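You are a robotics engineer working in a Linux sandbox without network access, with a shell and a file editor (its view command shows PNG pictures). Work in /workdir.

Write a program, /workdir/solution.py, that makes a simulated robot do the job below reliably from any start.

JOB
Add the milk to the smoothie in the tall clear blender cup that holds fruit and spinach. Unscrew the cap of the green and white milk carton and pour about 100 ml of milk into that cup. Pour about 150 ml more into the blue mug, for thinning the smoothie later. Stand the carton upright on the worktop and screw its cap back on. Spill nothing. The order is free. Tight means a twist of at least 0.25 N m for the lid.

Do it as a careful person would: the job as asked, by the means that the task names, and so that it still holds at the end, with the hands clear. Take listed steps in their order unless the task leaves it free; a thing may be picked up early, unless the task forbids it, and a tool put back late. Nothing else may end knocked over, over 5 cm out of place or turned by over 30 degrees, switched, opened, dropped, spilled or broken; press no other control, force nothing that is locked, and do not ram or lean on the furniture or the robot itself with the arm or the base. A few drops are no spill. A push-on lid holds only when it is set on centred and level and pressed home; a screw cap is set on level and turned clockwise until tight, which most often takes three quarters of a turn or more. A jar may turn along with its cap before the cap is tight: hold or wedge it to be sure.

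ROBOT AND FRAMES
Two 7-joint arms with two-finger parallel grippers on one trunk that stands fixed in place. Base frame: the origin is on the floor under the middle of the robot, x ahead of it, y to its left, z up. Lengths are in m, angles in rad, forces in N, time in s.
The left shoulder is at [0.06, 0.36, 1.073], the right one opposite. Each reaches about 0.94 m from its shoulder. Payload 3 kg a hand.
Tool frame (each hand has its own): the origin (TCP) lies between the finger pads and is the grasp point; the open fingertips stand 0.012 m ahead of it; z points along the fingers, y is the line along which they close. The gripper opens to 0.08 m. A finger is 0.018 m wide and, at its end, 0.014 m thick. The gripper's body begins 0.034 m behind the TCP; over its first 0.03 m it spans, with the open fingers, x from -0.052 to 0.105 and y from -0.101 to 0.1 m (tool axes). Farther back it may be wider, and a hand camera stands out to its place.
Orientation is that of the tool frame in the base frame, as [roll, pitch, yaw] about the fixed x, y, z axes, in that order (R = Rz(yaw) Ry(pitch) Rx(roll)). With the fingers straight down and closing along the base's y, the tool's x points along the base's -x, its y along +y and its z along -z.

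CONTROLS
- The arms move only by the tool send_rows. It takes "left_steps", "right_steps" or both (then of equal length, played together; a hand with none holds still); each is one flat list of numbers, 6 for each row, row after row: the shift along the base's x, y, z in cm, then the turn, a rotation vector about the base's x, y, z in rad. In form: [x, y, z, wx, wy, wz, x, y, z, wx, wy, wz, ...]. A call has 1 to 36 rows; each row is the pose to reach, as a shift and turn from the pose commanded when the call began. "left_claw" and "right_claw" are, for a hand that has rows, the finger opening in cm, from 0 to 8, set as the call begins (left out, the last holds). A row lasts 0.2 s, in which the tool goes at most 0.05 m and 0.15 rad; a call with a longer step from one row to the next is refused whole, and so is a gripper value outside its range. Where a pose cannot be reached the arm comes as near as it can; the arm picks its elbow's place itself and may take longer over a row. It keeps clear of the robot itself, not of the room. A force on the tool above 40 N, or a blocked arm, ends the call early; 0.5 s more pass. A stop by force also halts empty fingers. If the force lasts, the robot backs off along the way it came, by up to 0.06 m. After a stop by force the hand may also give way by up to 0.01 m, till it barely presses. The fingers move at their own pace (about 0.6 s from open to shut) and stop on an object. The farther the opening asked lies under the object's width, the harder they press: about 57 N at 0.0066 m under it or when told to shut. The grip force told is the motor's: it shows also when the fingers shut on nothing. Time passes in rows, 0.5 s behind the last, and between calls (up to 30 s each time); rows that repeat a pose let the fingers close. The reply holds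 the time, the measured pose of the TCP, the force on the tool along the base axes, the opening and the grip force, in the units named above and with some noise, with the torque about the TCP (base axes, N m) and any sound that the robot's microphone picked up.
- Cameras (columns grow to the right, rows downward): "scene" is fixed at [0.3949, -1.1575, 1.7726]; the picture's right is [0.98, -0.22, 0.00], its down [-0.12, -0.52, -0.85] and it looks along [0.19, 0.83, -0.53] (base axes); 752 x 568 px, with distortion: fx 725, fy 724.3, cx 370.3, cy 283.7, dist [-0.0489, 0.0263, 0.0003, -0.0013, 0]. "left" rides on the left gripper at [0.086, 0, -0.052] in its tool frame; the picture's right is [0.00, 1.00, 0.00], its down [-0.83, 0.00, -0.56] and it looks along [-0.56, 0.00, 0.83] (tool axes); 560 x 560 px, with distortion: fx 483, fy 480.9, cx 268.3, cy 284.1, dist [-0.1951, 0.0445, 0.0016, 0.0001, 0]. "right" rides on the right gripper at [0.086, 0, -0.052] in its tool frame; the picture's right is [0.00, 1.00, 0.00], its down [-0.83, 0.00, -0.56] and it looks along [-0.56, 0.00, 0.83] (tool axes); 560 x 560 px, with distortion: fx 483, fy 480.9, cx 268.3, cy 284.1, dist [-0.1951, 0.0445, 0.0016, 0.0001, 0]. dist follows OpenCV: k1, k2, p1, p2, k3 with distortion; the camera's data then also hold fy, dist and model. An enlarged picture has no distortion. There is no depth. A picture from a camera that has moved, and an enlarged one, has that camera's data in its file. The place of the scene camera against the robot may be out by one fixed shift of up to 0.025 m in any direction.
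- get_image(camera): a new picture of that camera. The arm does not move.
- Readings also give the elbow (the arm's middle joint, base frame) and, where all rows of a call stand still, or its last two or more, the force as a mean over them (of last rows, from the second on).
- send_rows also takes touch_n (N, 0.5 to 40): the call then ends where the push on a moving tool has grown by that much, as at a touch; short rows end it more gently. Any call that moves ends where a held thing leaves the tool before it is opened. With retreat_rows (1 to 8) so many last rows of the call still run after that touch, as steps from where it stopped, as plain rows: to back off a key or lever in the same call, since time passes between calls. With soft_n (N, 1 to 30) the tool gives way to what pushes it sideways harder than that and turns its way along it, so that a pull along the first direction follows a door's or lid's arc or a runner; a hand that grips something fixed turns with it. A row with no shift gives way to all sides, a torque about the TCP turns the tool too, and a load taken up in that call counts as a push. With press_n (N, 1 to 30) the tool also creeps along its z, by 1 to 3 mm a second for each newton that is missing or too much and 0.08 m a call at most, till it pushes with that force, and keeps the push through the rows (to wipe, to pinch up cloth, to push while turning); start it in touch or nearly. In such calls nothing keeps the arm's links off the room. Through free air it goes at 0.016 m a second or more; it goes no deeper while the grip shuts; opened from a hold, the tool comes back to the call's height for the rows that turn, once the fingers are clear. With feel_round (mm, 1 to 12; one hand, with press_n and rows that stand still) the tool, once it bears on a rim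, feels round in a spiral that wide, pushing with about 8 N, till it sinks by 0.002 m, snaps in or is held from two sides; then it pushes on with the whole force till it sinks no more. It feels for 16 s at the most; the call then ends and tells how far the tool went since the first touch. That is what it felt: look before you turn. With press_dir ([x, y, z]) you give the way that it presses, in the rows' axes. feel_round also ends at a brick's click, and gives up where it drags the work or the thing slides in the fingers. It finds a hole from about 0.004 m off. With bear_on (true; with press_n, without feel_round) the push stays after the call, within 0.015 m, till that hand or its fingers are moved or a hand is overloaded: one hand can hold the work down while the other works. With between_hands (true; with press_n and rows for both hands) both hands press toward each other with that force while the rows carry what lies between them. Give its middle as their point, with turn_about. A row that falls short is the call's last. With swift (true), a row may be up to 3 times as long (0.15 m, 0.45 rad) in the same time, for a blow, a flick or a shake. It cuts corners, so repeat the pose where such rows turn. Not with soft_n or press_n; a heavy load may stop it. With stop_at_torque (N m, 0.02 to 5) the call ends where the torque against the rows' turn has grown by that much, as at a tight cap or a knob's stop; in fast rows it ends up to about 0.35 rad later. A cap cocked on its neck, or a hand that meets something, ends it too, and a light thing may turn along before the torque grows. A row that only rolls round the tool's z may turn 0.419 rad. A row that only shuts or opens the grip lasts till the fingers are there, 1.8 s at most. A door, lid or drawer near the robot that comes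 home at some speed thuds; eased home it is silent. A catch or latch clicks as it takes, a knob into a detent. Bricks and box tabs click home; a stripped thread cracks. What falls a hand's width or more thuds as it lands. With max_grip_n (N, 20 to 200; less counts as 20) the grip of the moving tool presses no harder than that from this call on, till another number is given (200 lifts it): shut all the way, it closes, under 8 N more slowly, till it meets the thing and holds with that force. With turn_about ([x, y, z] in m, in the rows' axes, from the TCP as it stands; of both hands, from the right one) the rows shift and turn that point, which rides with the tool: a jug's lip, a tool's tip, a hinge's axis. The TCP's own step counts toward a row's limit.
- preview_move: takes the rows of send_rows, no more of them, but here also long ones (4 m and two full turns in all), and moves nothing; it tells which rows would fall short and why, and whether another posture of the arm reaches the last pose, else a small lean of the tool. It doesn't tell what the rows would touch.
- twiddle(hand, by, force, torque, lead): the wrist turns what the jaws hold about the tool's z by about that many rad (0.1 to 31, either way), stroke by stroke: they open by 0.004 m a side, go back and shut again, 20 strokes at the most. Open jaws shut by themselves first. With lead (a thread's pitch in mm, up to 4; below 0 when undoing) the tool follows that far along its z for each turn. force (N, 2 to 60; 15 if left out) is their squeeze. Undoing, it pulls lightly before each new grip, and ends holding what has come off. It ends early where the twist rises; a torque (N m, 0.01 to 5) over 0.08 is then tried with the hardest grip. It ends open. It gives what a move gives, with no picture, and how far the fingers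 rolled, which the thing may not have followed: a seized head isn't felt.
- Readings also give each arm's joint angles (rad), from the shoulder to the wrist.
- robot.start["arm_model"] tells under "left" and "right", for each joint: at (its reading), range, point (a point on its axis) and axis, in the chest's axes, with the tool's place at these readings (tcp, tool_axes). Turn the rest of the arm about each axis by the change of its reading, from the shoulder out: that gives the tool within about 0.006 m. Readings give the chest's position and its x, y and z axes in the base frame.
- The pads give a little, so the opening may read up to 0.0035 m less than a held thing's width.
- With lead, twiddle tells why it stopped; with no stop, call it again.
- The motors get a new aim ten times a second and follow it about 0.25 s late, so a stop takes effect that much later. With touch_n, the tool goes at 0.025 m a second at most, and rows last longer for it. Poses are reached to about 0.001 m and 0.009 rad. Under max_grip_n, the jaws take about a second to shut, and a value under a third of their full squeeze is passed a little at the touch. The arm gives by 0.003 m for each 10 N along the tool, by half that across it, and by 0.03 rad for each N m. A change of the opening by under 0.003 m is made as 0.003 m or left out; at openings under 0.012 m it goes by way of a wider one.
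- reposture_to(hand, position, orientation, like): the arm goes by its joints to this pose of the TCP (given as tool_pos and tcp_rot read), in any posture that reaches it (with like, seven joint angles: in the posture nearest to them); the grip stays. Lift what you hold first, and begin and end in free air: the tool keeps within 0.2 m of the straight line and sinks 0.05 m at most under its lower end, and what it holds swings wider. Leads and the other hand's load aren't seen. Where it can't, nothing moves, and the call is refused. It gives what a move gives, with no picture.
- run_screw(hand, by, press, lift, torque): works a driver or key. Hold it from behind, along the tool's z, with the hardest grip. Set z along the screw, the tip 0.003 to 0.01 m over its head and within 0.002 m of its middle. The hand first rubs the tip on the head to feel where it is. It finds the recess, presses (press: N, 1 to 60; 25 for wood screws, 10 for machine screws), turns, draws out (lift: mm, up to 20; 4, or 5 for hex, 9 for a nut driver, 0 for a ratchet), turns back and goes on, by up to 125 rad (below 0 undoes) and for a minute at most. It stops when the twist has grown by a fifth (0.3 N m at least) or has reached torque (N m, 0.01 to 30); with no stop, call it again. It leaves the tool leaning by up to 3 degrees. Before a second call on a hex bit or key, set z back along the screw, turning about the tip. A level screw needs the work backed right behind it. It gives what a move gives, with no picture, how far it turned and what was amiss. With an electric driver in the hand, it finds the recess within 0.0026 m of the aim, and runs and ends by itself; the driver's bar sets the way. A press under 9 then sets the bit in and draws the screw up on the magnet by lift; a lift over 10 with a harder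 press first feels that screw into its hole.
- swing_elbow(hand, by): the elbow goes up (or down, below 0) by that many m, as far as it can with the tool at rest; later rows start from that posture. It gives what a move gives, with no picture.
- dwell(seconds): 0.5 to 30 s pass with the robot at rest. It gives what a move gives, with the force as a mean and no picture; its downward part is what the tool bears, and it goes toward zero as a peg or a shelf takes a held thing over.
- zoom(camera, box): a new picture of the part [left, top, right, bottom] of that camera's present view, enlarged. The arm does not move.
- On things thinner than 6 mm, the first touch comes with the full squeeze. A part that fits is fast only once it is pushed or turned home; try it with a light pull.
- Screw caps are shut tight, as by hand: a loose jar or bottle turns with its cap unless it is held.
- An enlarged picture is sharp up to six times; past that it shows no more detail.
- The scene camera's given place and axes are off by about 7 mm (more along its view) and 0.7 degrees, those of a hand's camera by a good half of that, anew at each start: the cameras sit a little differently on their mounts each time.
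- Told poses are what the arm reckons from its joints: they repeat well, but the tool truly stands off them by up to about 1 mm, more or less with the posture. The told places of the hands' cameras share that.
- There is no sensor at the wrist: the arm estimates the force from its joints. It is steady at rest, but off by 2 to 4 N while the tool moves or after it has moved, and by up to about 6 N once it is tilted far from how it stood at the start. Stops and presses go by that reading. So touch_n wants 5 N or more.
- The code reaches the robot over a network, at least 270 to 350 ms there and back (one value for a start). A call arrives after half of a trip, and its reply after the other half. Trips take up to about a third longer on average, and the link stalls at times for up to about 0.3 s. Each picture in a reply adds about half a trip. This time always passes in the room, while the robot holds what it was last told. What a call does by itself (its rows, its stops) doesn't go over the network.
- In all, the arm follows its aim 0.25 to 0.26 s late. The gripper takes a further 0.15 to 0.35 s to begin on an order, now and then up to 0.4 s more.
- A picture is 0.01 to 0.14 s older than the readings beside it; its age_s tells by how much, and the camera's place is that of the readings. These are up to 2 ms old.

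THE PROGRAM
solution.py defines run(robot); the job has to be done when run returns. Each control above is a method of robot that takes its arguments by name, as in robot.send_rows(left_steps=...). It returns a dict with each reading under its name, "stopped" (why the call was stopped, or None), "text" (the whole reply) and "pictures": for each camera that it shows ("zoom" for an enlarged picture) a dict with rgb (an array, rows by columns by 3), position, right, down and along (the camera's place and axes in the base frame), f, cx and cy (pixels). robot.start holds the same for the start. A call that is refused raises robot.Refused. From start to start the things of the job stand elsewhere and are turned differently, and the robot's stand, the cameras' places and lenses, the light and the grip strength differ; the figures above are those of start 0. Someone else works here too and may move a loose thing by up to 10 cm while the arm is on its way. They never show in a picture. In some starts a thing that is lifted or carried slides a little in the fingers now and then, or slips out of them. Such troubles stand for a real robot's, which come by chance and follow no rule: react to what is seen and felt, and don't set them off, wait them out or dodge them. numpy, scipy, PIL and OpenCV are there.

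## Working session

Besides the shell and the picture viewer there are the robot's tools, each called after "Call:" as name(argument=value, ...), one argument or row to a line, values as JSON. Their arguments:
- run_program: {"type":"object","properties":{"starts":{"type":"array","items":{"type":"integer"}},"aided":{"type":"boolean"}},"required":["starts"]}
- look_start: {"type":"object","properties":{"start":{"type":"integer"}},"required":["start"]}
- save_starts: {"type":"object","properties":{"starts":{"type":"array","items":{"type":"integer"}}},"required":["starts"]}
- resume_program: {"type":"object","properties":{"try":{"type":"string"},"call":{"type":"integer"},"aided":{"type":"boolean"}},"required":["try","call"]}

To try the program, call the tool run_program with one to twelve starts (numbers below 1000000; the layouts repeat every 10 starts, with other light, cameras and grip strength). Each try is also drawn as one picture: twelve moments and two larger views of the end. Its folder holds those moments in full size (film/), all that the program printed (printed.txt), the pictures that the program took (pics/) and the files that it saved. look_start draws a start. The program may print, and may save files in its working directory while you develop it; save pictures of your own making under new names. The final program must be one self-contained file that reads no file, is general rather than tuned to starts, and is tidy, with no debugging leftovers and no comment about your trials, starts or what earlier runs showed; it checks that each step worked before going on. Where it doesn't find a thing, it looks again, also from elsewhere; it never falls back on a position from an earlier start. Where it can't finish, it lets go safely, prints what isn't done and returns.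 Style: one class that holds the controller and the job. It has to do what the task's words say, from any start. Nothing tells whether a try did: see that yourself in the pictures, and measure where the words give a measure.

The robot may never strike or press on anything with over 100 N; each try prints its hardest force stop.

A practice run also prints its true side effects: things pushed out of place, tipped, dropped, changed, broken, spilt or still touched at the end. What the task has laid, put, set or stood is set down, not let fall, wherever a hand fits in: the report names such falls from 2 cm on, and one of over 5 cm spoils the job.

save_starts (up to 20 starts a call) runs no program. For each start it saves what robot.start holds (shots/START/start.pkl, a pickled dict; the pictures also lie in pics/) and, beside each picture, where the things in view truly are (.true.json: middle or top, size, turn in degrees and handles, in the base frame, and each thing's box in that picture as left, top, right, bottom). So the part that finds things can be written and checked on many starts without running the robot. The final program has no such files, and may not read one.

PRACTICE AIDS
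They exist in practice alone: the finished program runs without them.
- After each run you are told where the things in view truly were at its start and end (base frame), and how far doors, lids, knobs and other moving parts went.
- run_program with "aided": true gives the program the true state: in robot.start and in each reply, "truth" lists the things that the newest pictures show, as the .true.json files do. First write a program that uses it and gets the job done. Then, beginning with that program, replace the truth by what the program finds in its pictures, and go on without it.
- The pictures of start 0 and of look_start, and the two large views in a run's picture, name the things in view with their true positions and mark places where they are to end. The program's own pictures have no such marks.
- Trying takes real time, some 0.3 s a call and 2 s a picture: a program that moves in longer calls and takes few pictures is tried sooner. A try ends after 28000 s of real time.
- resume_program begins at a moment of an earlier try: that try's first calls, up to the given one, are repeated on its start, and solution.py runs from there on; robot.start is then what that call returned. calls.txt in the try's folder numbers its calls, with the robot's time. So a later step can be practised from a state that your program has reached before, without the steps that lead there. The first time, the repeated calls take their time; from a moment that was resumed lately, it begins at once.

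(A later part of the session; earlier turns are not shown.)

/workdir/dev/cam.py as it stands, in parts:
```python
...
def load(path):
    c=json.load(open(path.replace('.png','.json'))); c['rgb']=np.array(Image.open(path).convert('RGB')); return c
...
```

```bash
cd /workdir; ls; ls dev runs; cat dev/vis.py
```

```text
dev
mont.py
pics
runs
shots
solution.py
start0
dev:
__pycache__
base.py
cam.py
kin.py
t1.py
t2.py
t3.py
t4.py
t5.py
t6.py
vis.py

runs:
002_start2
003_start9
004_start9
005_start9
006_start20
006_start21
006_start23
006_start24
006_start26
006_start28
import cv2
import numpy as np
from scipy.ndimage import gaussian_filter1d
from scipy.optimize import least_squares
from scipy.spatial.transform import Rotation

TABLE = 0.9
CARTON_HALF = 0.0345
CARTON_TOP = TABLE + 0.218
COLLAR_Z, COLLAR_R = TABLE + 0.22, 0.0167
MUG_R, MUG_RIM, MUG_GLAZE_R = 0.039, TABLE + 0.095, 0.0374
CUP_RIM, CUP_RIM_R = TABLE + 0.138, 0.037


def unit(angle):
    """Horizontal unit vector(s) at a heading."""
    return np.stack([np.cos(angle), np.sin(angle), np.zeros_like(angle, dtype=float)], -1)


def at(xy, z):
    return np.array([xy[0], xy[1], z], float)


def project(pic, points):
    """Pixels of base-frame points; points out of view land far outside the picture."""
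    d = np.asarray(points, float) - pic["position"]
    depth = d @ pic["along"]
    safe = np.maximum(depth, 1e-4)
    x, y = d @ pic["right"] / safe, d @ pic["down"] / safe
    r2 = np.minimum(x * x + y * y, 4.0)
    k1, k2, p1, p2, k3 = pic.get("dist", np.zeros(5))
    gain = 1 + k1 * r2 + k2 * r2 ** 2 + k3 * r2 ** 3
    u = x * gain + 2 * p1 * x * y + p2 * (r2 + 2 * x * x)
    v = y * gain + p1 * (r2 + 2 * y * y) + 2 * p2 * x * y
    uv = np.stack([pic["f"] * u + pic["cx"], pic.get("fy", pic["f"]) * v + pic["cy"]], -1)
    return np.where(((depth > 1e-3) & (r2 < 1.2))[..., None], uv, -1e3)


def sample(pic, layer, points, outside=np.nan):
    """Values of an image layer where the points show."""
    uv = project(pic, points).astype(np.float32)
    flat = uv.reshape(-1, 2)
    padded = np.resize(flat, (-(-len(flat) // 1024), 1024, 2))
    values = cv2.remap(layer, padded[..., 0], padded[..., 1], cv2.INTER_LINEAR, borderMode=cv2.BORDER_REPLICATE)
    values = values.ravel()[:len(flat)].reshape(uv.shape[:-1])
    seen = (uv >= 0).all(-1) & (uv[..., 0] <= layer.shape[1] - 1) & (uv[..., 1] <= layer.shape[0] - 1)
    return np.where(seen, values, outside).astype(np.float32)


def channels(pic, blur=0.7):
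    return cv2.split(cv2.GaussianBlur(pic["rgb"].astype(np.float32), (0, 0), blur))


def ramp(value, low, high):
    return np.clip((value - low) / (high - low), 0, 1).astype(np.float32)


def carton_green(pic, low=0.03, high=0.2):
    r, g, b = channels(pic)
    return ramp((g - np.maximum(r, b)) / (g + 12), low, high)


def plane(centre, half, step, z):
    """A square grid of points on a level plane, indexed [x, y]."""
    u = np.arange(-round(half / step), round(half / step) + 1) * step
    x, y = np.meshgrid(centre[0] + u, centre[1] + u, indexing="ij")
    return np.stack([x, y, np.full_like(x, z)], -1)


def peak(profiles, offsets):
    """Sub-sample place and height of each row's maximum."""
    profiles = np.nan_to_num(profiles, nan=-9.0)
    rows = np.arange(len(profiles))
    i = np.argmax(profiles[:, 1:-1], 1) + 1
    a, b, c = profiles[rows, i - 1], profiles[rows, i], profiles[rows, i + 1]
    shift = np.clip(0.5 * (a - c) / np.minimum(a - 2 * b + c, -1e-9), -1, 1)
    return offsets[i] + shift * (offsets[1] - offsets[0]), b


def square_tops(pic, centre, half, step=0.002, count=1):
    """Best places (score, xy, yaw) for a green square of the carton's size at the height of its top."""
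    grid = plane(centre, half, step, CARTON_TOP)
    green = sample(pic, carton_green(pic, 0.08, 0.3), grid, 0.0)
    local = plane((0, 0), 0.07, step, 0)
    yaws = np.radians(np.arange(0, 90, 5))
    scores = []
    for yaw in yaws:
        reach = np.maximum(abs(local @ unit(yaw)), abs(local @ unit(yaw + np.pi / 2)))
        inside = (reach < CARTON_HALF) & (np.linalg.norm(local, axis=-1) > 0.018)
        around = (reach > CARTON_HALF + 0.002) & (reach < CARTON_HALF + 0.012)
        kernel = inside / inside.sum() - around / around.sum()
        scores.append(cv2.filter2D(green, -1, kernel.astype(np.float32), borderType=cv2.BORDER_CONSTANT))
    scores, found = np.array(scores), []
    for _ in range(count):
        k, i, j = np.unravel_index(np.argmax(scores), scores.shape)
        found.append((float(scores[k, i, j]), grid[i, j, :2], yaws[k]))
        scores[:, np.linalg.norm(grid - grid[i, j], axis=-1) < 0.06] = -1
    return found


def fit_circle(response, guess, z, radius, search, floor):
    """The level circle of known size with the strongest `response(centre, spokes, radii)`.

    Returns its middle and the points on it where the response passes `floor`, or None."""
    spokes = unit(np.radians(np.arange(0, 360, 4.0)))
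    shifts = plane(guess, search, 0.0007, z).reshape(-1, 1, 3)
    votes = np.clip(np.nan_to_num(response(shifts, spokes, radius)), 0, 3 * floor).sum(1)
    middle = shifts[np.argmax(votes), 0]
    for span in (0.0015, 0.001):
        offsets = np.linspace(-span - 0.0004, span + 0.0004, 29)
        where, strength = peak(response(middle, spokes[:, None], (radius + offsets)[:, None]), offsets)
        good = (strength > floor) & (abs(where) < span)
        if good.sum() < 20:
            return None
        points = middle + spokes[good] * (radius + where[good])[:, None]
        fit = least_squares(lambda xy: np.linalg.norm(points[:, :2] - xy, axis=1) - radius, middle[:2],
                            loss="cauchy", f_scale=0.0003, x_scale=0.001, gtol=1e-14)
        middle = at(fit.x, z)
    return middle[:2], points[abs(fit.fun) < 0.0007]


def find_collar(pic, guess, search=0.012):
    """The white collar round the carton's neck."""
    r, g, _ = channels(pic)
    pale, green = np.log((r + 8) / (g + 8)), carton_green(pic)

    def white_to_green(centre, spokes, radii):
        ring = lambda layer, extra: sample(pic, layer, centre + spokes * (radii + extra))
        return (ring(pale, -0.0005) - ring(pale, 0.0005)) * (ring(green, 0.002) > ring(green, -0.0013) + 0.4)

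    return fit_circle(white_to_green, guess, COLLAR_Z, COLLAR_R, search, 0.08)


def square_yaw(pic, xy, yaw):
    """Refines the carton's turn on the edges of its top that stand against the background."""
    r, g, b = channels(pic)
    layer = np.log((g + 8) / (r + 8))
    along, offsets = np.linspace(-0.028, 0.028, 29), np.linspace(-0.005, 0.005, 41)
    middle = at(xy, CARTON_TOP)
    toward = pic["position"] - middle
    for span in (0.1, 0.02):
        turns = np.linspace(-span, span, 21)
        score = np.zeros(len(turns))
        for n, turn in enumerate(turns):
            for k in range(4):
                out, side = unit(yaw + turn + k * np.pi / 2), unit(yaw + turn + (k + 1) * np.pi / 2)
                if toward @ out < CARTON_HALF + 0.01:
                    points = middle + side * along[:, None, None] + out * (CARTON_HALF + offsets)[:, None]
                    profile = np.nan_to_num(sample(pic, layer, points)).mean(0)
                    score[n] += np.sum(np.maximum(profile[:-2] - profile[2:], 0) ** 2)
        yaw += peak(score[None], turns)[0][0]
    return yaw


def find_carton(pic, guess, half=0.16):
    """The carton's top in a close picture: (xy, yaw, collar edge points), or None."""
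    score, xy, yaw = square_tops(pic, guess, half)[0]
    collar = find_collar(pic, xy) if score > 0.4 else None
    if collar is None or len(collar[1]) < 20:
        return None
    return collar[0], square_yaw(pic, collar[0], yaw), collar[1]


def mug_blue(pic):
    r, g, b = channels(pic)
    return ramp((b - np.maximum(r, 0.9 * g)) / (b + 12), 0.04, 0.22)


def upright_surface(pic, centres, radius, heights, spread):
    """Points on the side of upright cylinders that faces the camera, indexed [centre, height, angle]."""
    toward = pic["position"] - centres
    heading = np.arctan2(toward[..., 1], toward[..., 0])
    ring = centres[..., None, :] * [1, 1, 0] + unit(heading[..., None] + np.asarray(spread)) * radius
    return ring[..., None, :, :] + np.asarray(heights)[:, None, None] * [0, 0, 1]


def mug_scores(pic, grid):
    """How well a blue wall under a pale opening fits at each place."""
    blue = mug_blue(pic)
    wall = upright_surface(pic, grid, MUG_R, np.linspace(TABLE + 0.01, MUG_RIM - 0.008, 4), np.linspace(-1.1, 1.1, 5))
    spokes = unit(np.linspace(0, 2 * np.pi, 10, endpoint=False))
    opening = (grid * [1, 1, 0] + [0, 0, MUG_RIM])[..., None, :] + spokes * 0.03
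    return sample(pic, blue, wall, 0).mean((-1, -2)) - sample(pic, blue, opening, 0.3).mean(-1)


def find_mug(pic, guess, half=0.15):
    """The middle of the mug's rim in a close picture, or None."""
    grid = plane(guess, half, 0.004, TABLE).reshape(-1, 3)
    scores = mug_scores(pic, grid)
    if scores.max() < 0.4:
        return None
    r, _, b = channels(pic)
    warm = np.log((r + 8) / (b + 8))

    def white_to_blue(centre, spokes, radii):
        return sample(pic, warm, centre + spokes * (radii - 0.0007)) - sample(pic, warm, centre + spokes * (radii + 0.0007))

    rim = fit_circle(white_to_blue, grid[np.argmax(scores)], MUG_RIM, MUG_GLAZE_R, 0.012, 0.12)
    return rim if rim is not None and len(rim[1]) >= 35 else None


def handle_heading(pic, xy):
    """The side of the mug on which its handle stands out."""
    blue = mug_blue(pic)
    headings = np.radians(np.arange(0, 360, 5.0))
    loop = np.array([[0.047, 0.081], [0.058, 0.08], [0.068, 0.071], [0.072, 0.057], [0.068, 0.042], [0.056, 0.028]])
    points = at(xy, TABLE) + unit(headings)[:, None] * loop[:, :1] + loop[:, 1:] * [0, 0, 1]
    circle = at(xy, 0) + unit(headings) * (MUG_R + 0.002)
    body = cv2.convexHull(np.float32(project(pic, np.r_[circle + [0, 0, TABLE], circle + [0, 0, MUG_RIM]])))
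    clear = np.array([[cv2.pointPolygonTest(body, (float(u), float(v)), False) < 0 for u, v in row]
                      for row in project(pic, points)])
    score = ((sample(pic, blue, points, 0.4) - 0.4) * clear).sum(1)
    return headings[np.argmax(gaussian_filter1d(score, 1.5, mode="wrap"))]


def cup_scores(pic, grid):
    """How well dark leaves over orange fruit, in a narrow column, fit at each place."""
    r, g, b = channels(pic)
    leaf = ramp((g - 0.5 * r - 0.5 * b) / (g + 12), 0.06, 0.2) * ramp((g - r) / (g + 12), -0.12, 0.0)
    fruit = ramp((r - b) / (r + 12), 0.4, 0.55)
    leaves = upright_surface(pic, grid, 0.026, TABLE + np.array([0.068, 0.08, 0.092]), np.linspace(-1.1, 1.1, 5))
    crown = (grid * [1, 1, 0] + [0, 0, TABLE + 0.1])[..., None, :] + unit(np.linspace(0, 2 * np.pi, 8, endpoint=False)) * 0.02
    beside = upright_surface(pic, grid, 0.043, TABLE + np.array([0.06, 0.075, 0.09]), [-1.6, 1.6])
    low = upright_surface(pic, grid, 0.022, TABLE + np.array([0.012, 0.022]), np.linspace(-1.2, 1.2, 5))
    green = 0.5 * sample(pic, leaf, leaves, 0).mean((-1, -2)) + 0.5 * sample(pic, leaf, crown, 0).mean(-1)
    green -= sample(pic, leaf, beside, 0).mean((-1, -2)) + 0.5 * sample(pic, leaf, low, 0).mean((-1, -2))
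    return np.maximum(green, 0) * (0.5 + sample(pic, fruit, low, 0).mean((-1, -2)))


def find_cup(pic, guess, half=0.15):
    """The middle of the blender cup's rim in a close picture from above, or None."""
    grid = plane(guess, half, 0.004, TABLE).reshape(-1, 3)
    scores = cup_scores(pic, grid)
    if scores.max() < 0.2:
        return None
    light = np.log(sum(channels(pic, 0.6)) + 30)

    def thin_line(centre, spokes, radii):
        inner, line, outer = (sample(pic, light, centre + spokes * (radii + extra)) for extra in (-0.002, 0, 0.002))
        return np.minimum(inner, outer) - line

    rim = fit_circle(thin_line, grid[np.argmax(scores)], CUP_RIM, CUP_RIM_R, 0.013, 0.05)
    return rim if rim is not None and len(rim[1]) >= 35 else None
```

```bash
cd /workdir; cat dev/base.py dev/kin.py dev/cam.py dev/t6.py; cat solution.py; nproc; free -g
```

```text
import time, numpy as np, json, warnings
warnings.filterwarnings('ignore')
from scipy.spatial.transform import Rotation as Rot
from kin import Arm, rot, side
from cam import proj, ray, onz
np.set_printoptions(precision=4,suppress=True,linewidth=200)
import pickle
MODEL=pickle.load(open('/workdir/shots/0/start.pkl','rb'))
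def down(yaw):
    return rot([0,0,1],yaw)@np.diag([-1.,1,-1])
CAMP=np.array([0.086,0,-0.052]); CAMR=np.array([[0,1,0],[-0.8275,0,-0.5614],[-0.5614,0,0.8275]]).T
def lookat(eye,target,downdir):
    a=np.array(target,float)-eye; a/=np.linalg.norm(a); d=np.array(downdir,float); d-=a*(d@a); d/=np.linalg.norm(d)
    R=np.c_[np.cross(d,a),d,a]@np.linalg.inv(CAMR); R=Rot.from_matrix(R).as_matrix()
    return np.array(eye)-R@CAMP,R
class B:
    def __init__(s,robot):
        s.r=robot; s.last=dict(robot.start); s.arms={h:Arm(MODEL,h) for h in('left','right')}
    def call(s,name,**k):
        t0=time.time(); r=getattr(s.r,name)(**k); s.last.update(r); open('timing.txt','a').write('%s %s %.1f\n'%(name,s.last['t'],time.time()-t0))
        if r.get('stopped'): print('STOP',name,r['stopped'])
        extra={a:b for a,b in r.items() if b!='' and not a.startswith(('left_','right_','chest','right joints','left joints')) and a not in('text','t','stopped','truth','pictures')}
        if extra: print('EXTRA',name,s.last['t'],extra)
        return r
    def pose(s,h): return np.array(s.last[h+'_tool_pos']),Rot.from_euler('xyz',s.last[h+'_tcp_rot']).as_matrix()
    def q(s,h): return np.array(s.last[h+'_joint angles'])
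    def st(s,h,tag=''):
        l=s.last; print(tag,'t',l['t'],h,l[h+'_tool_pos'],l[h+'_tcp_rot'],'F',l[h+'_force'],'T',l[h+'_wrist_torque'],'w',l[h+'_width'],l[h+'_grip_force'],'q',l[h+'_joint angles'])
    def truth(s,name):
        for t in s.last.get('truth',[]):
            if t['name']==name: return t
    def path(s,h,poses,**k):
        for i in range(0,len(poses),36):
            p0,R0=s.pose(h) if i==0 else poses[i-1]
            rows=[np.r_[(p-p0)*100,Rot.from_matrix(R@R0.T).as_rotvec()] for p,R in poses[i:i+36]]
            r=s.call('send_rows',**{h+'_steps':[float(x) for x in np.ravel(rows)]},**k)
            if r['stopped']: break
        return r
    def move(s,h,p=None,R=None,v=0.03,w=0.1,**k):
        p0,R0=s.pose(h); p=p0 if p is None else np.array(p,float); R=R0 if R is None else R
        rv=Rot.from_matrix(R@R0.T).as_rotvec(); n=int(np.ceil(1.5*max(np.linalg.norm(p-p0)/v,np.linalg.norm(rv)/w,0.1)))
        u=np.arange(1,n+1)/n; u=u*u*(3-2*u)
        return s.path(h,[(p0+(p-p0)*a,Rot.from_rotvec(rv*a).as_matrix()@R0) for a in u],**k)
    def grip(s,h,cm,**k): return s.call('send_rows',**{h+'_steps':[0]*6,h+'_claw':cm},**k)
    def repos(s,h,p,R,like=None):
        k={} if like is None else dict(like=[float(x) for x in like])
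        return s.call('reposture_to',hand=h,position=[float(x) for x in p],orientation=[float(x) for x in Rot.from_matrix(R).as_euler('xyz')],**k)
    def img(s,c): return s.call('get_image',camera=c)['pictures'][c]
    def zoom(s,cam,P,half):
        uv=proj(cam[1],P); return s.call('zoom',camera=cam[0],box=[int(uv[0]-half),int(uv[1]-half),int(uv[0]+half),int(uv[1]+half)])['pictures']['zoom']
LIP=np.array([-0.108,0.0105,0.005])
def pourpose(yaw,th,lip):
    R=side(yaw,-1,th); l=LIP.copy()
    if (R@[0,1,0])[2]>0: l[1]*=-1
    return np.array(lip)-R@l,R
def both(b,goals,v=0.04,w=0.13,**k):
    n=1; D={}
    for h,(p,R) in goals.items():
        p0,R0=b.pose(h); D[h]=(np.array(p)-p0,Rot.from_matrix(R@R0.T).as_rotvec())
        n=max(n,int(np.ceil(1.25*max(np.linalg.norm(D[h][0])/v,np.linalg.norm(D[h][1])/w))))
    u=np.arange(1,n+1)/n; u=0.5*u+0.5*u*u*(3-2*u)
    return b.call('send_rows',**{h+'_steps':[float(x) for a in u for x in np.r_[d*a*100,rv*a]] for h,(d,rv) in D.items()},**k)
def snap(b,c,tag):
    im=b.img(c); im=dict(im); im['tool']=b.pose(c) if c!='scene' else None; im['truth']=b.last.get('truth'); im['q']=b.q(c) if c!='scene' else None
    pickle.dump(im,open(f'{tag}.pkl','wb')); return im
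import numpy as np, pickle
from scipy.spatial.transform import Rotation as Rot
def skew(a): return np.array([[0,-a[2],a[1]],[a[2],0,-a[0]],[-a[1],a[0],0]])
def rot(axis,ang):
    K=skew(axis); return np.eye(3)+np.sin(ang)*K+(1-np.cos(ang))*K@K
class Arm:
    def __init__(s,start,hand):
        m=start['arm_model'][hand]; c=np.array(start['chest position'])
        s.q0=np.array(m['at']); s.lim=np.array(m['range']); s.P=np.array(m['point'])+c
        s.A=np.array(m['axis']); s.A/=np.linalg.norm(s.A,axis=1)[:,None]
        s.p0=np.array(m['tcp'])+c; s.R0=Rot.from_matrix(np.array(m['tool_axes']).T).as_matrix()
    def fk(s,q):
        R=np.eye(3); t=np.zeros(3); P=[];A=[]
        for i in range(7):
            P.append(R@s.P[i]+t); A.append(R@s.A[i])
            Ri=rot(s.A[i],q[i]-s.q0[i]); t=t+R@(s.P[i]-Ri@s.P[i]); R=R@Ri
        return R@s.p0+t,R@s.R0,np.array(P),np.array(A)
    def ik(s,p,R,q,it=100,margin=0.05,pref=None):
        q=np.array(q,float)
        for k in range(it):
            pp,RR,P,A=s.fk(q)
            e=np.r_[p-pp,0.3*Rot.from_matrix(R@RR.T).as_rotvec()]
            if np.linalg.norm(e)<2e-4 and (pref is None or k>20): return q,True
            J=np.r_[np.cross(A,pp-P).T,0.3*A.T]
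            Ji=J.T@np.linalg.inv(J@J.T+1e-4*np.eye(6))
            d=Ji@e
            if pref is not None and k<20: d+=(np.eye(7)-Ji@J)@(pref-q)*0.5
            d*=min(1,0.3/np.abs(d).max())
            q=np.clip(q+d,s.lim[:,0]+margin,s.lim[:,1]-margin)
        return q,False
def side(yaw,up=1,roll=0):
    z=np.array([np.cos(yaw),np.sin(yaw),0]); x=np.array([0,0,up*1.]); 
    return np.c_[x,np.cross(z,x),z]@rot([0,0,1],roll)
start=pickle.load(open('/workdir/shots/0/start.pkl','rb'))
arms={h:Arm(start,h) for h in('left','right')}
import numpy as np, cv2, json, pickle
from PIL import Image
def load(path):
    c=json.load(open(path.replace('.png','.json'))); c['rgb']=np.array(Image.open(path).convert('RGB')); return c
def proj(c,P):
    P=np.asarray(P,float); d=P-np.array(c['position'])
    x=d@np.array(c['right']); y=d@np.array(c['down']); z=d@np.array(c['along'])
    z=np.where(z>1e-4,z,np.nan); x=x/z;y=y/z
    if 'dist' in c:
        k1,k2,p1,p2,k3=c['dist']; r2=x*x+y*y; f=1+k1*r2+k2*r2**2+k3*r2**3
        f=np.where(r2<1.2,f,np.nan)
        x,y=x*f+2*p1*x*y+p2*(r2+2*x*x), y*f+p1*(r2+2*y*y)+2*p2*x*y
    return np.stack([c['f']*x+c['cx'],c.get('fy',c['f'])*y+c['cy']],-1)
def ray(c,uv):
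    uv=np.asarray(uv,float).reshape(-1,1,2)
    K=np.array([[c['f'],0,c['cx']],[0,c.get('fy',c['f']),c['cy']],[0,0,1.]])
    n=cv2.undistortPointsIter(uv,K,np.array(c.get('dist',np.zeros(5)),float),None,None,(3,30,1e-9)).reshape(-1,2)
    return n[:,:1]*np.array(c['right'])+n[:,1:]*np.array(c['down'])+np.array(c['along'])
def onz(c,uv,z):
    r=ray(c,uv); p=np.array(c['position']); return p+r*((z-p[2])/r[:,2:])
def ortho(c,xs,ys,z):
    X,Y=np.meshgrid(xs,ys,indexing='ij'); uv=np.nan_to_num(proj(c,np.stack([X,Y,X*0+z],-1)),nan=-10).astype('f4')
    return cv2.remap(c['rgb'],uv[...,0],uv[...,1],cv2.INTER_LINEAR)
from vis import *
import vis,pickle,time,json
np.set_printoptions(precision=1,suppress=True,linewidth=200)
def corrected(pic,m):
    p,R=pic['tool']; T=R@Rotation.from_rotvec(m[3:]).as_matrix()@R.T
    return dict(pic,position=pic['position']+R@m[:3],**{k:T@pic[k] for k in('right','down','along')})
def back(pic,c2,pts,z):
    d=(pts-pic['position'])@np.c_[pic['right'],pic['down'],pic['along']]@np.array([c2['right'],c2['down'],c2['along']])
    return c2['position']+d*((z-c2['position'][2])/d[:,2:])
def calib(G):
    def res(v):
        return np.concatenate([v[:3]/0.003,v[3:6]/0.004]+[(np.linalg.norm(back(c,corrected(c,v[:6]),pts,COLLAR_Z)[:,:2]-v[6:],axis=1)-COLLAR_R)/0.0006 for c,pts in G])
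    return least_squares(res,np.r_[np.zeros(6),G[0][1].mean(0)[:2]],x_scale=0.001).x
def radius(P):
    P=P[:,:2]; cc=np.linalg.lstsq(np.c_[2*P,np.ones(len(P))],(P**2).sum(1),rcond=None)[0]; return np.sqrt(cc[2]+cc[:2]@cc[:2])*1e3
if __name__=='__main__':
  for s in (20,21,23,24,26,28):
    L=lambda n:pickle.load(open(f'../runs/006_start{s}/{n}.pkl','rb'))
    T=lambda c,n:[x for x in c['truth'] if x['name']==n][0]
    G=[]
    for n in('top0','top1','top2'):
        c=L(n); f=find_carton(c,T(c,'milk carton')['centre']); G.append((c,f[2]))
    v=calib(G); print(s,'right',1e3*(v[6:]-T(c,'milk carton')['centre'][:2]),1e3*v[:6],[len(g[1]) for g in G])
    v=np.zeros(8)
    if s!=24:
      G=[]
      for n in('cap0','cap1','cap2'):
        c=L(n); f=find_carton(c,T(c,'milk carton')['centre']); G.append((c,f[2]))
      v=calib(G); print('   left',1e3*(v[6:]-T(c,'milk carton')['centre'][:2]),1e3*v[:6],[len(g[1]) for g in G])
    c=corrected(L('mug0'),v[:6]); t=T(c,'mug'); t0=time.process_time(); f=find_mug(c,t['centre'])
    print('   mug',f and (1e3*(f[0]-t['centre'][:2]),len(f[1]),radius(f[1]),np.degrees(handle_heading(c,f[0])),t['yaw']),time.process_time()-t0)
    c=corrected(L('cup0'),v[:6]); t=T(c,'tall blender cup')
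    grid=plane(t['centre'],.15,.004,.9).reshape(-1,3); sc=cup_scores(c,grid); print('   cup coarse %.2f'%sc.max(),1e3*(grid[sc.argmax(),:2]-t['centre'][:2]))
    for R in(0.0355,0.037,0.0385):
        vis.CUP_RIM_R=R; f=find_cup(c,t['centre']); print('      ',R,f and (1e3*(f[0]-t['centre'][:2]),len(f[1]),round(radius(f[1]),1)),end='')
    print()
    for n in('survey_left','survey_right'):
        c=L(n); grid=plane((0.75,c['position'][1]),.42,.007,.9).reshape(-1,3)
        for fn,nm in((mug_scores,'mug'),(cup_scores,'tall blender cup')):
            sc=fn(c,grid); p=grid[sc.argmax()]; s2=sc[np.linalg.norm(grid-p,axis=1)>0.08].max(); tt=[x for x in c['truth'] if x['name']==nm]
            print('     ',nm[:4],'%.2f %.2f'%(sc.max(),s2),tt and 1e3*(p[:2]-tt[0]['centre'][:2]),end='')
    print()
import sys; sys.path.insert(0,'/workdir/dev')
from base import *
def run(robot):
    b=B(robot); T={t['name']:t for t in robot.start['truth']}; t0=time.time(); print('wall',time.strftime('%X'))
    both(b,{'left':([0.36,0.25,1.42],down(0)),'right':([0.36,-0.27,1.42],down(0))})
    snap(b,'left','survey_left'); snap(b,'right','survey_right')
    c=T['milk carton']; C=np.array(c['centre'][:2]); yaw=np.radians((c['yaw']-45)%90+45)
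    both(b,{'left':([0.45,0.36,1.35],down(0)),'right':(np.r_[C,1.236],down(yaw-np.pi/2))}); snap(b,'right','top0')
    c=b.truth('milk carton')
    if np.linalg.norm(C-c['centre'][:2])>0.002: print('MOVED',c); C=np.array(c['centre'][:2]); yaw=np.radians((c['yaw']-45)%90+45)
    both(b,{'right':(np.r_[C,1.236],down(yaw))}); snap(b,'right','top1')
    both(b,{'right':(np.r_[C,1.166],down(yaw))}); snap(b,'right','top2')
    c=b.truth('milk carton')
    if np.linalg.norm(C-c['centre'][:2])>0.002: print('MOVED',c); C=np.array(c['centre'][:2]); yaw=np.radians((c['yaw']-45)%90+45); both(b,{'right':(np.r_[C,1.166],down(yaw))})
    b.move('right',np.r_[C,1.106],down(yaw),v=0.01,touch_n=10); b.st('right','down')
    b.grip('right',0); b.st('right','grip')
    b.move('right',np.r_[C,1.122],down(yaw),v=0.006); b.st('right','up')
    mug=np.array(T['mug']['centre'][:2]); edge=T['worktop']['top'][0]-0.355
    W=np.array([max(edge+0.06,0.58),min(0.0,mug[1]-0.14)])
    b.move('right',np.r_[W,1.122],down(np.pi/2),v=0.025); b.st('right','carried')
    for dz in(0.006,-0.006):
        b.call('send_rows',right_steps=[0,0,dz*100,0,0,0]*1+[0,0,dz*100,0,0,0]*3); print('w',b.last['right_mean force'])
    b.move('right',np.r_[W,1.102],down(np.pi/2),v=0.005); b.st('right','set')
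    b.grip('right',8)
    b.move('right',np.r_[W,1.166],down(np.pi/2),v=0.02); snap(b,'right','top3'); print(b.truth('milk carton'))
    for dz in(0.006,-0.006):
        b.call('send_rows',right_steps=[0,0,dz*100,0,0,0]*1+[0,0,dz*100,0,0,0]*3); print('w0',b.last['right_mean force'])
    K=np.array(T['tall blender cup']['centre'][:2])
    both(b,{'right':(np.r_[W+[0,-.25],1.2],down(np.pi/2))})
    both(b,{'right':(np.r_[W+[0,-.14],1.06],side(np.pi/2,-1)),'left':(np.r_[mug+[-.06,0],1.2],down(0))}); b.st('right','side'); snap(b,'left','mug0')
    d=K-[0.06,0.36]; d/=np.linalg.norm(d); az=np.arctan2(d[1],d[0])
    both(b,{'left':lookat(np.r_[K-d*0.19,1.24],np.r_[K,1.0],np.r_[d,0])}); b.st('left','cup'); snap(b,'left','cup0')
    both(b,{'left':(np.r_[W,1.216],down(0))}); b.st('left','cap'); snap(b,'left','cap0')
    both(b,{'left':(np.r_[W,1.216],down(-np.pi/2))}); snap(b,'left','cap1')
    both(b,{'left':(np.r_[W,1.166],down(-np.pi))}); b.st('left','cap'); snap(b,'left','cap2')
    print('wall',time.strftime('%X'),time.time()-t0)
2
               total        used        free      shared  buff/cache   available
Mem:               3           0           3           0           0           3
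Swap:              0           0           0
```

```bash
cd /workdir; cat mont.py; ls runs/004_start9 runs/005_start9 | head -40; cat runs/005_start9/printed.txt | cut -c1-260 | head -70; python3 -c "
import json
d=json.load(open('shots/0/pics/000_scene.true.json'))
print(d if isinstance(d,list) else d)
" | cut -c1-4000
```

```text
import sys
from PIL import Image
def mont(files,out,cols=None,size=None):
    ims=[Image.open(f).convert('RGB') for f in files]
    if size: ims=[i.resize((int(i.width*size/i.height),size),Image.LANCZOS) for i in ims]
    cols=cols or len(ims); w=max(i.width for i in ims); h=max(i.height for i in ims)
    W=Image.new('RGB',(w*cols,h*((len(ims)+cols-1)//cols)))
    for j,i in enumerate(ims): W.paste(i,((j%cols)*w,(j//cols)*h))
    W.save(out)
if __name__=='__main__':
    mont(sys.argv[4:],sys.argv[1],int(sys.argv[2]),int(sys.argv[3]) or None)
runs/004_start9:
calls.txt
film
film.png
pics
printed.txt
solution.py

runs/005_start9:
calls.txt
film
film.png
pics
printed.txt
solution.py
timing.txt
[0.7972 0.1773 1.073 ] [[-0.3234  0.9104  0.2582]
 [ 0.7114  0.4138 -0.568 ]
 [-0.6239  0.     -0.7815]]
 t 76.5 left [0.7969, 0.1768, 1.072] [3.137, 0.672, 1.997] F [0.6, 0.3, 2.3] T [-0.02, 0.18, -0.09] w 0.0258 52.1 q [-0.089, 0.511, 0.305, 1.524, 0.565, 0.812, -1.323]
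 t 83.3 right [0.6686, 0.0763, 1.116] [-2.611, 1.571, -1.219] F [-0.4, -0.6, -6.6] T [0.02, 0.01, -0.12] w 0.0664 54.6 q [0.335, 0.415, 0.134, 1.773, 1.932, 1.038, -2.304]
 t 90.1 right [0.7371, 0.0634, 1.0675] [1.565, 0.21, 2.969] F [-0.8, 1.0, -8.4] T [0.35, -0.12, -0.41] w 0.0664 53.8 q [0.244, 0.66, 0.183, 1.524, 1.836, 1.059, -0.918]
81 t 92.1 right [0.7368, 0.0637, 1.0736] [1.569, 0.157, 2.962] F [-0.4, -0.1, -8.7] T [0.28, 0.02, -0.23] w 0.0664 53.9 q [0.244, 0.646, 0.188, 1.529, 1.836, 1.045, -0.857]
84 t 97.4 right [0.7357, 0.0641, 1.0789] [1.569, 0.105, 2.97] F [-0.2, -0.8, -8.7] T [0.21, 0.01, -0.05] w 0.0664 53.7 q [0.241, 0.641, 0.19, 1.525, 1.826, 1.049, -0.794]
86 t 102.6 right [0.7373, 0.0636, 1.0833] [1.571, 0.073, 2.963] F [0.5, -1.0, -6.8] T [0.35, -0.1, -0.34] w 0.0664 54.2 q [0.241, 0.635, 0.192, 1.524, 1.826, 1.038, -0.757]
 t 115.6 right [0.668, 0.0757, 1.1158] [1.796, 1.557, -3.093] F [0.7, 0.0, -6.0] T [0.22, 0.19, -0.2] w 0.0664 53.9 q [0.33, 0.414, 0.141, 1.777, 1.93, 1.033, -2.29]
 t 121.8 right [0.6204, -0.0538, 1.0257] [1.094, 1.571, 2.658] F [0.5, 0.0, -3.6] T [0.09, 0.21, -0.09] w 0.0664 53.8 q [0.141, 0.405, 0.058, 2.03, 1.712, 1.422, -2.445]
 t 131.5 left [0.6208, -0.052, 1.1976] [-3.138, 0.009, -2.101] F [0.7, 1.7, 0.4] T [-0.23, 0.18, -0.18] w 0.0258 52.4 q [0.592, 0.51, 0.068, 1.028, -0.042, 1.602, 1.691]
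 t 134.2 left [0.6207, -0.0511, 1.1514] [-3.14, 0.009, -2.093] F [1.3, -0.1, 0.4] T [-0.1, 0.21, 0.0] w 0.0258 51.9 q [0.588, 0.469, 0.066, 1.21, -0.04, 1.463, 1.702]
 t 136.6 left [0.6204, -0.0513, 1.1428] [3.14, 0.009, -2.093] F [0.9, 0.4, 3.1] T [0.04, 0.43, -0.13] w 0.0258 51.8 q [0.588, 0.469, 0.066, 1.232, -0.04, 1.445, 1.702]
{'name': 'lid', 'centre': [0.621, -0.05, 1.134], 'size': [0.027, 0.027, 0.011], 'yaw': 138.0, 'tilt': 0, 'foot_top_z': [1.129, 1.14]}
STOP twiddle the twist at the wrist rose to the torque asked for
EXTRA twiddle 154.8 {'fingers rolled': 4.451, 'strokes': 3}
t: 154.8
left_tool_pos: [0.6206, -0.0503, 1.1404]
left_tcp_rot: [-3.133, -0.009, 0.326]
left_force: [1.8, 0.5, 0.3]
left_mean force: [1.8, 0.53, 0.18]
left_wrist_torque: [-0.13, 0.35, -0.2]
left_width: 0.0412
left_grip_force: 0.1
left_joint angles: [0.237, 0.522, 0.565, 1.237, -0.283, 1.461, -2.042]
left_elbow: [0.2609, 0.266, 1.3119]
right_tool_pos: [0.6203, -0.054, 1.0258]
right_tcp_rot: [2.377, 1.57, -2.342]
right_force: [-0.5, 1.1, -6.5]
right_mean force: [-0.59, 0.87, -6.09]
right_wrist_torque: [0.21, -0.09, -0.29]
right_width: 0.0664
right_grip_force: 53.7
right_joint angles: [0.141, 0.403, 0.059, 2.032, 1.712, 1.424, -2.449]
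right_elbow: [0.2571, -0.3269, 1.331]
chest position: [0.0, -0.0001, 1.0731]
chest axes: [[1.0, 0.0, -0.0001], [0.0, 1.0, 0.0], [0.0001, 0.0, 1.0]]
fingers rolled: 4.451
strokes: 3
stopped: the twist at the wrist rose to the torque asked for
{'name': 'lid', 'centre': [0.621, -0.049, 1.131], 'size': [0.027, 0.027, 0.011], 'yaw': -131.0, 'tilt': 0, 'foot_top_z': [1.126, 1.137]}
{'time_s': 0.0, 'things': [{'name': 'milk carton', 'centre': [0.634, -0.488, 1.016], 'size': [0.069, 0.069, 0.233], 'yaw': -69.0, 'tilt': 0, 'foot_top_z': [0.9, 1.133], 'box': [411, 394, 486, 556]}, {'name': 'tall blender cup', 'centre': [0.856, -0.001, 0.969], 'size': [0.095, 0.095, 0.138], 'yaw': -75.0, 'tilt': 0, 'foot_top_z': [0.9, 1.038], 'box': [454, 254, 503, 328]}, {'name': 'mug', 'centre': [0.602, 0.237, 0.947], 'size': [0.116, 0.078, 0.095], 'yaw': 173.0, 'tilt': 0, 'foot_top_z': [0.9, 0.995], 'handles': [[0.549, 0.243, 0.955]], 'box': [302, 232, 355, 286]}, {'name': 'worktop', 'top': [0.86, -0.14, 0.9], 'size': [1.48, 0.71], 'yaw': -90.0}, {'name': 'lid', 'centre': [0.634, -0.488, 1.131], 'size': [0.027, 0.027, 0.011], 'yaw': -69.0, 'tilt': 0, 'foot_top_z': [1.125, 1.136], 'box': [439, 402, 461, 423]}]}
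```

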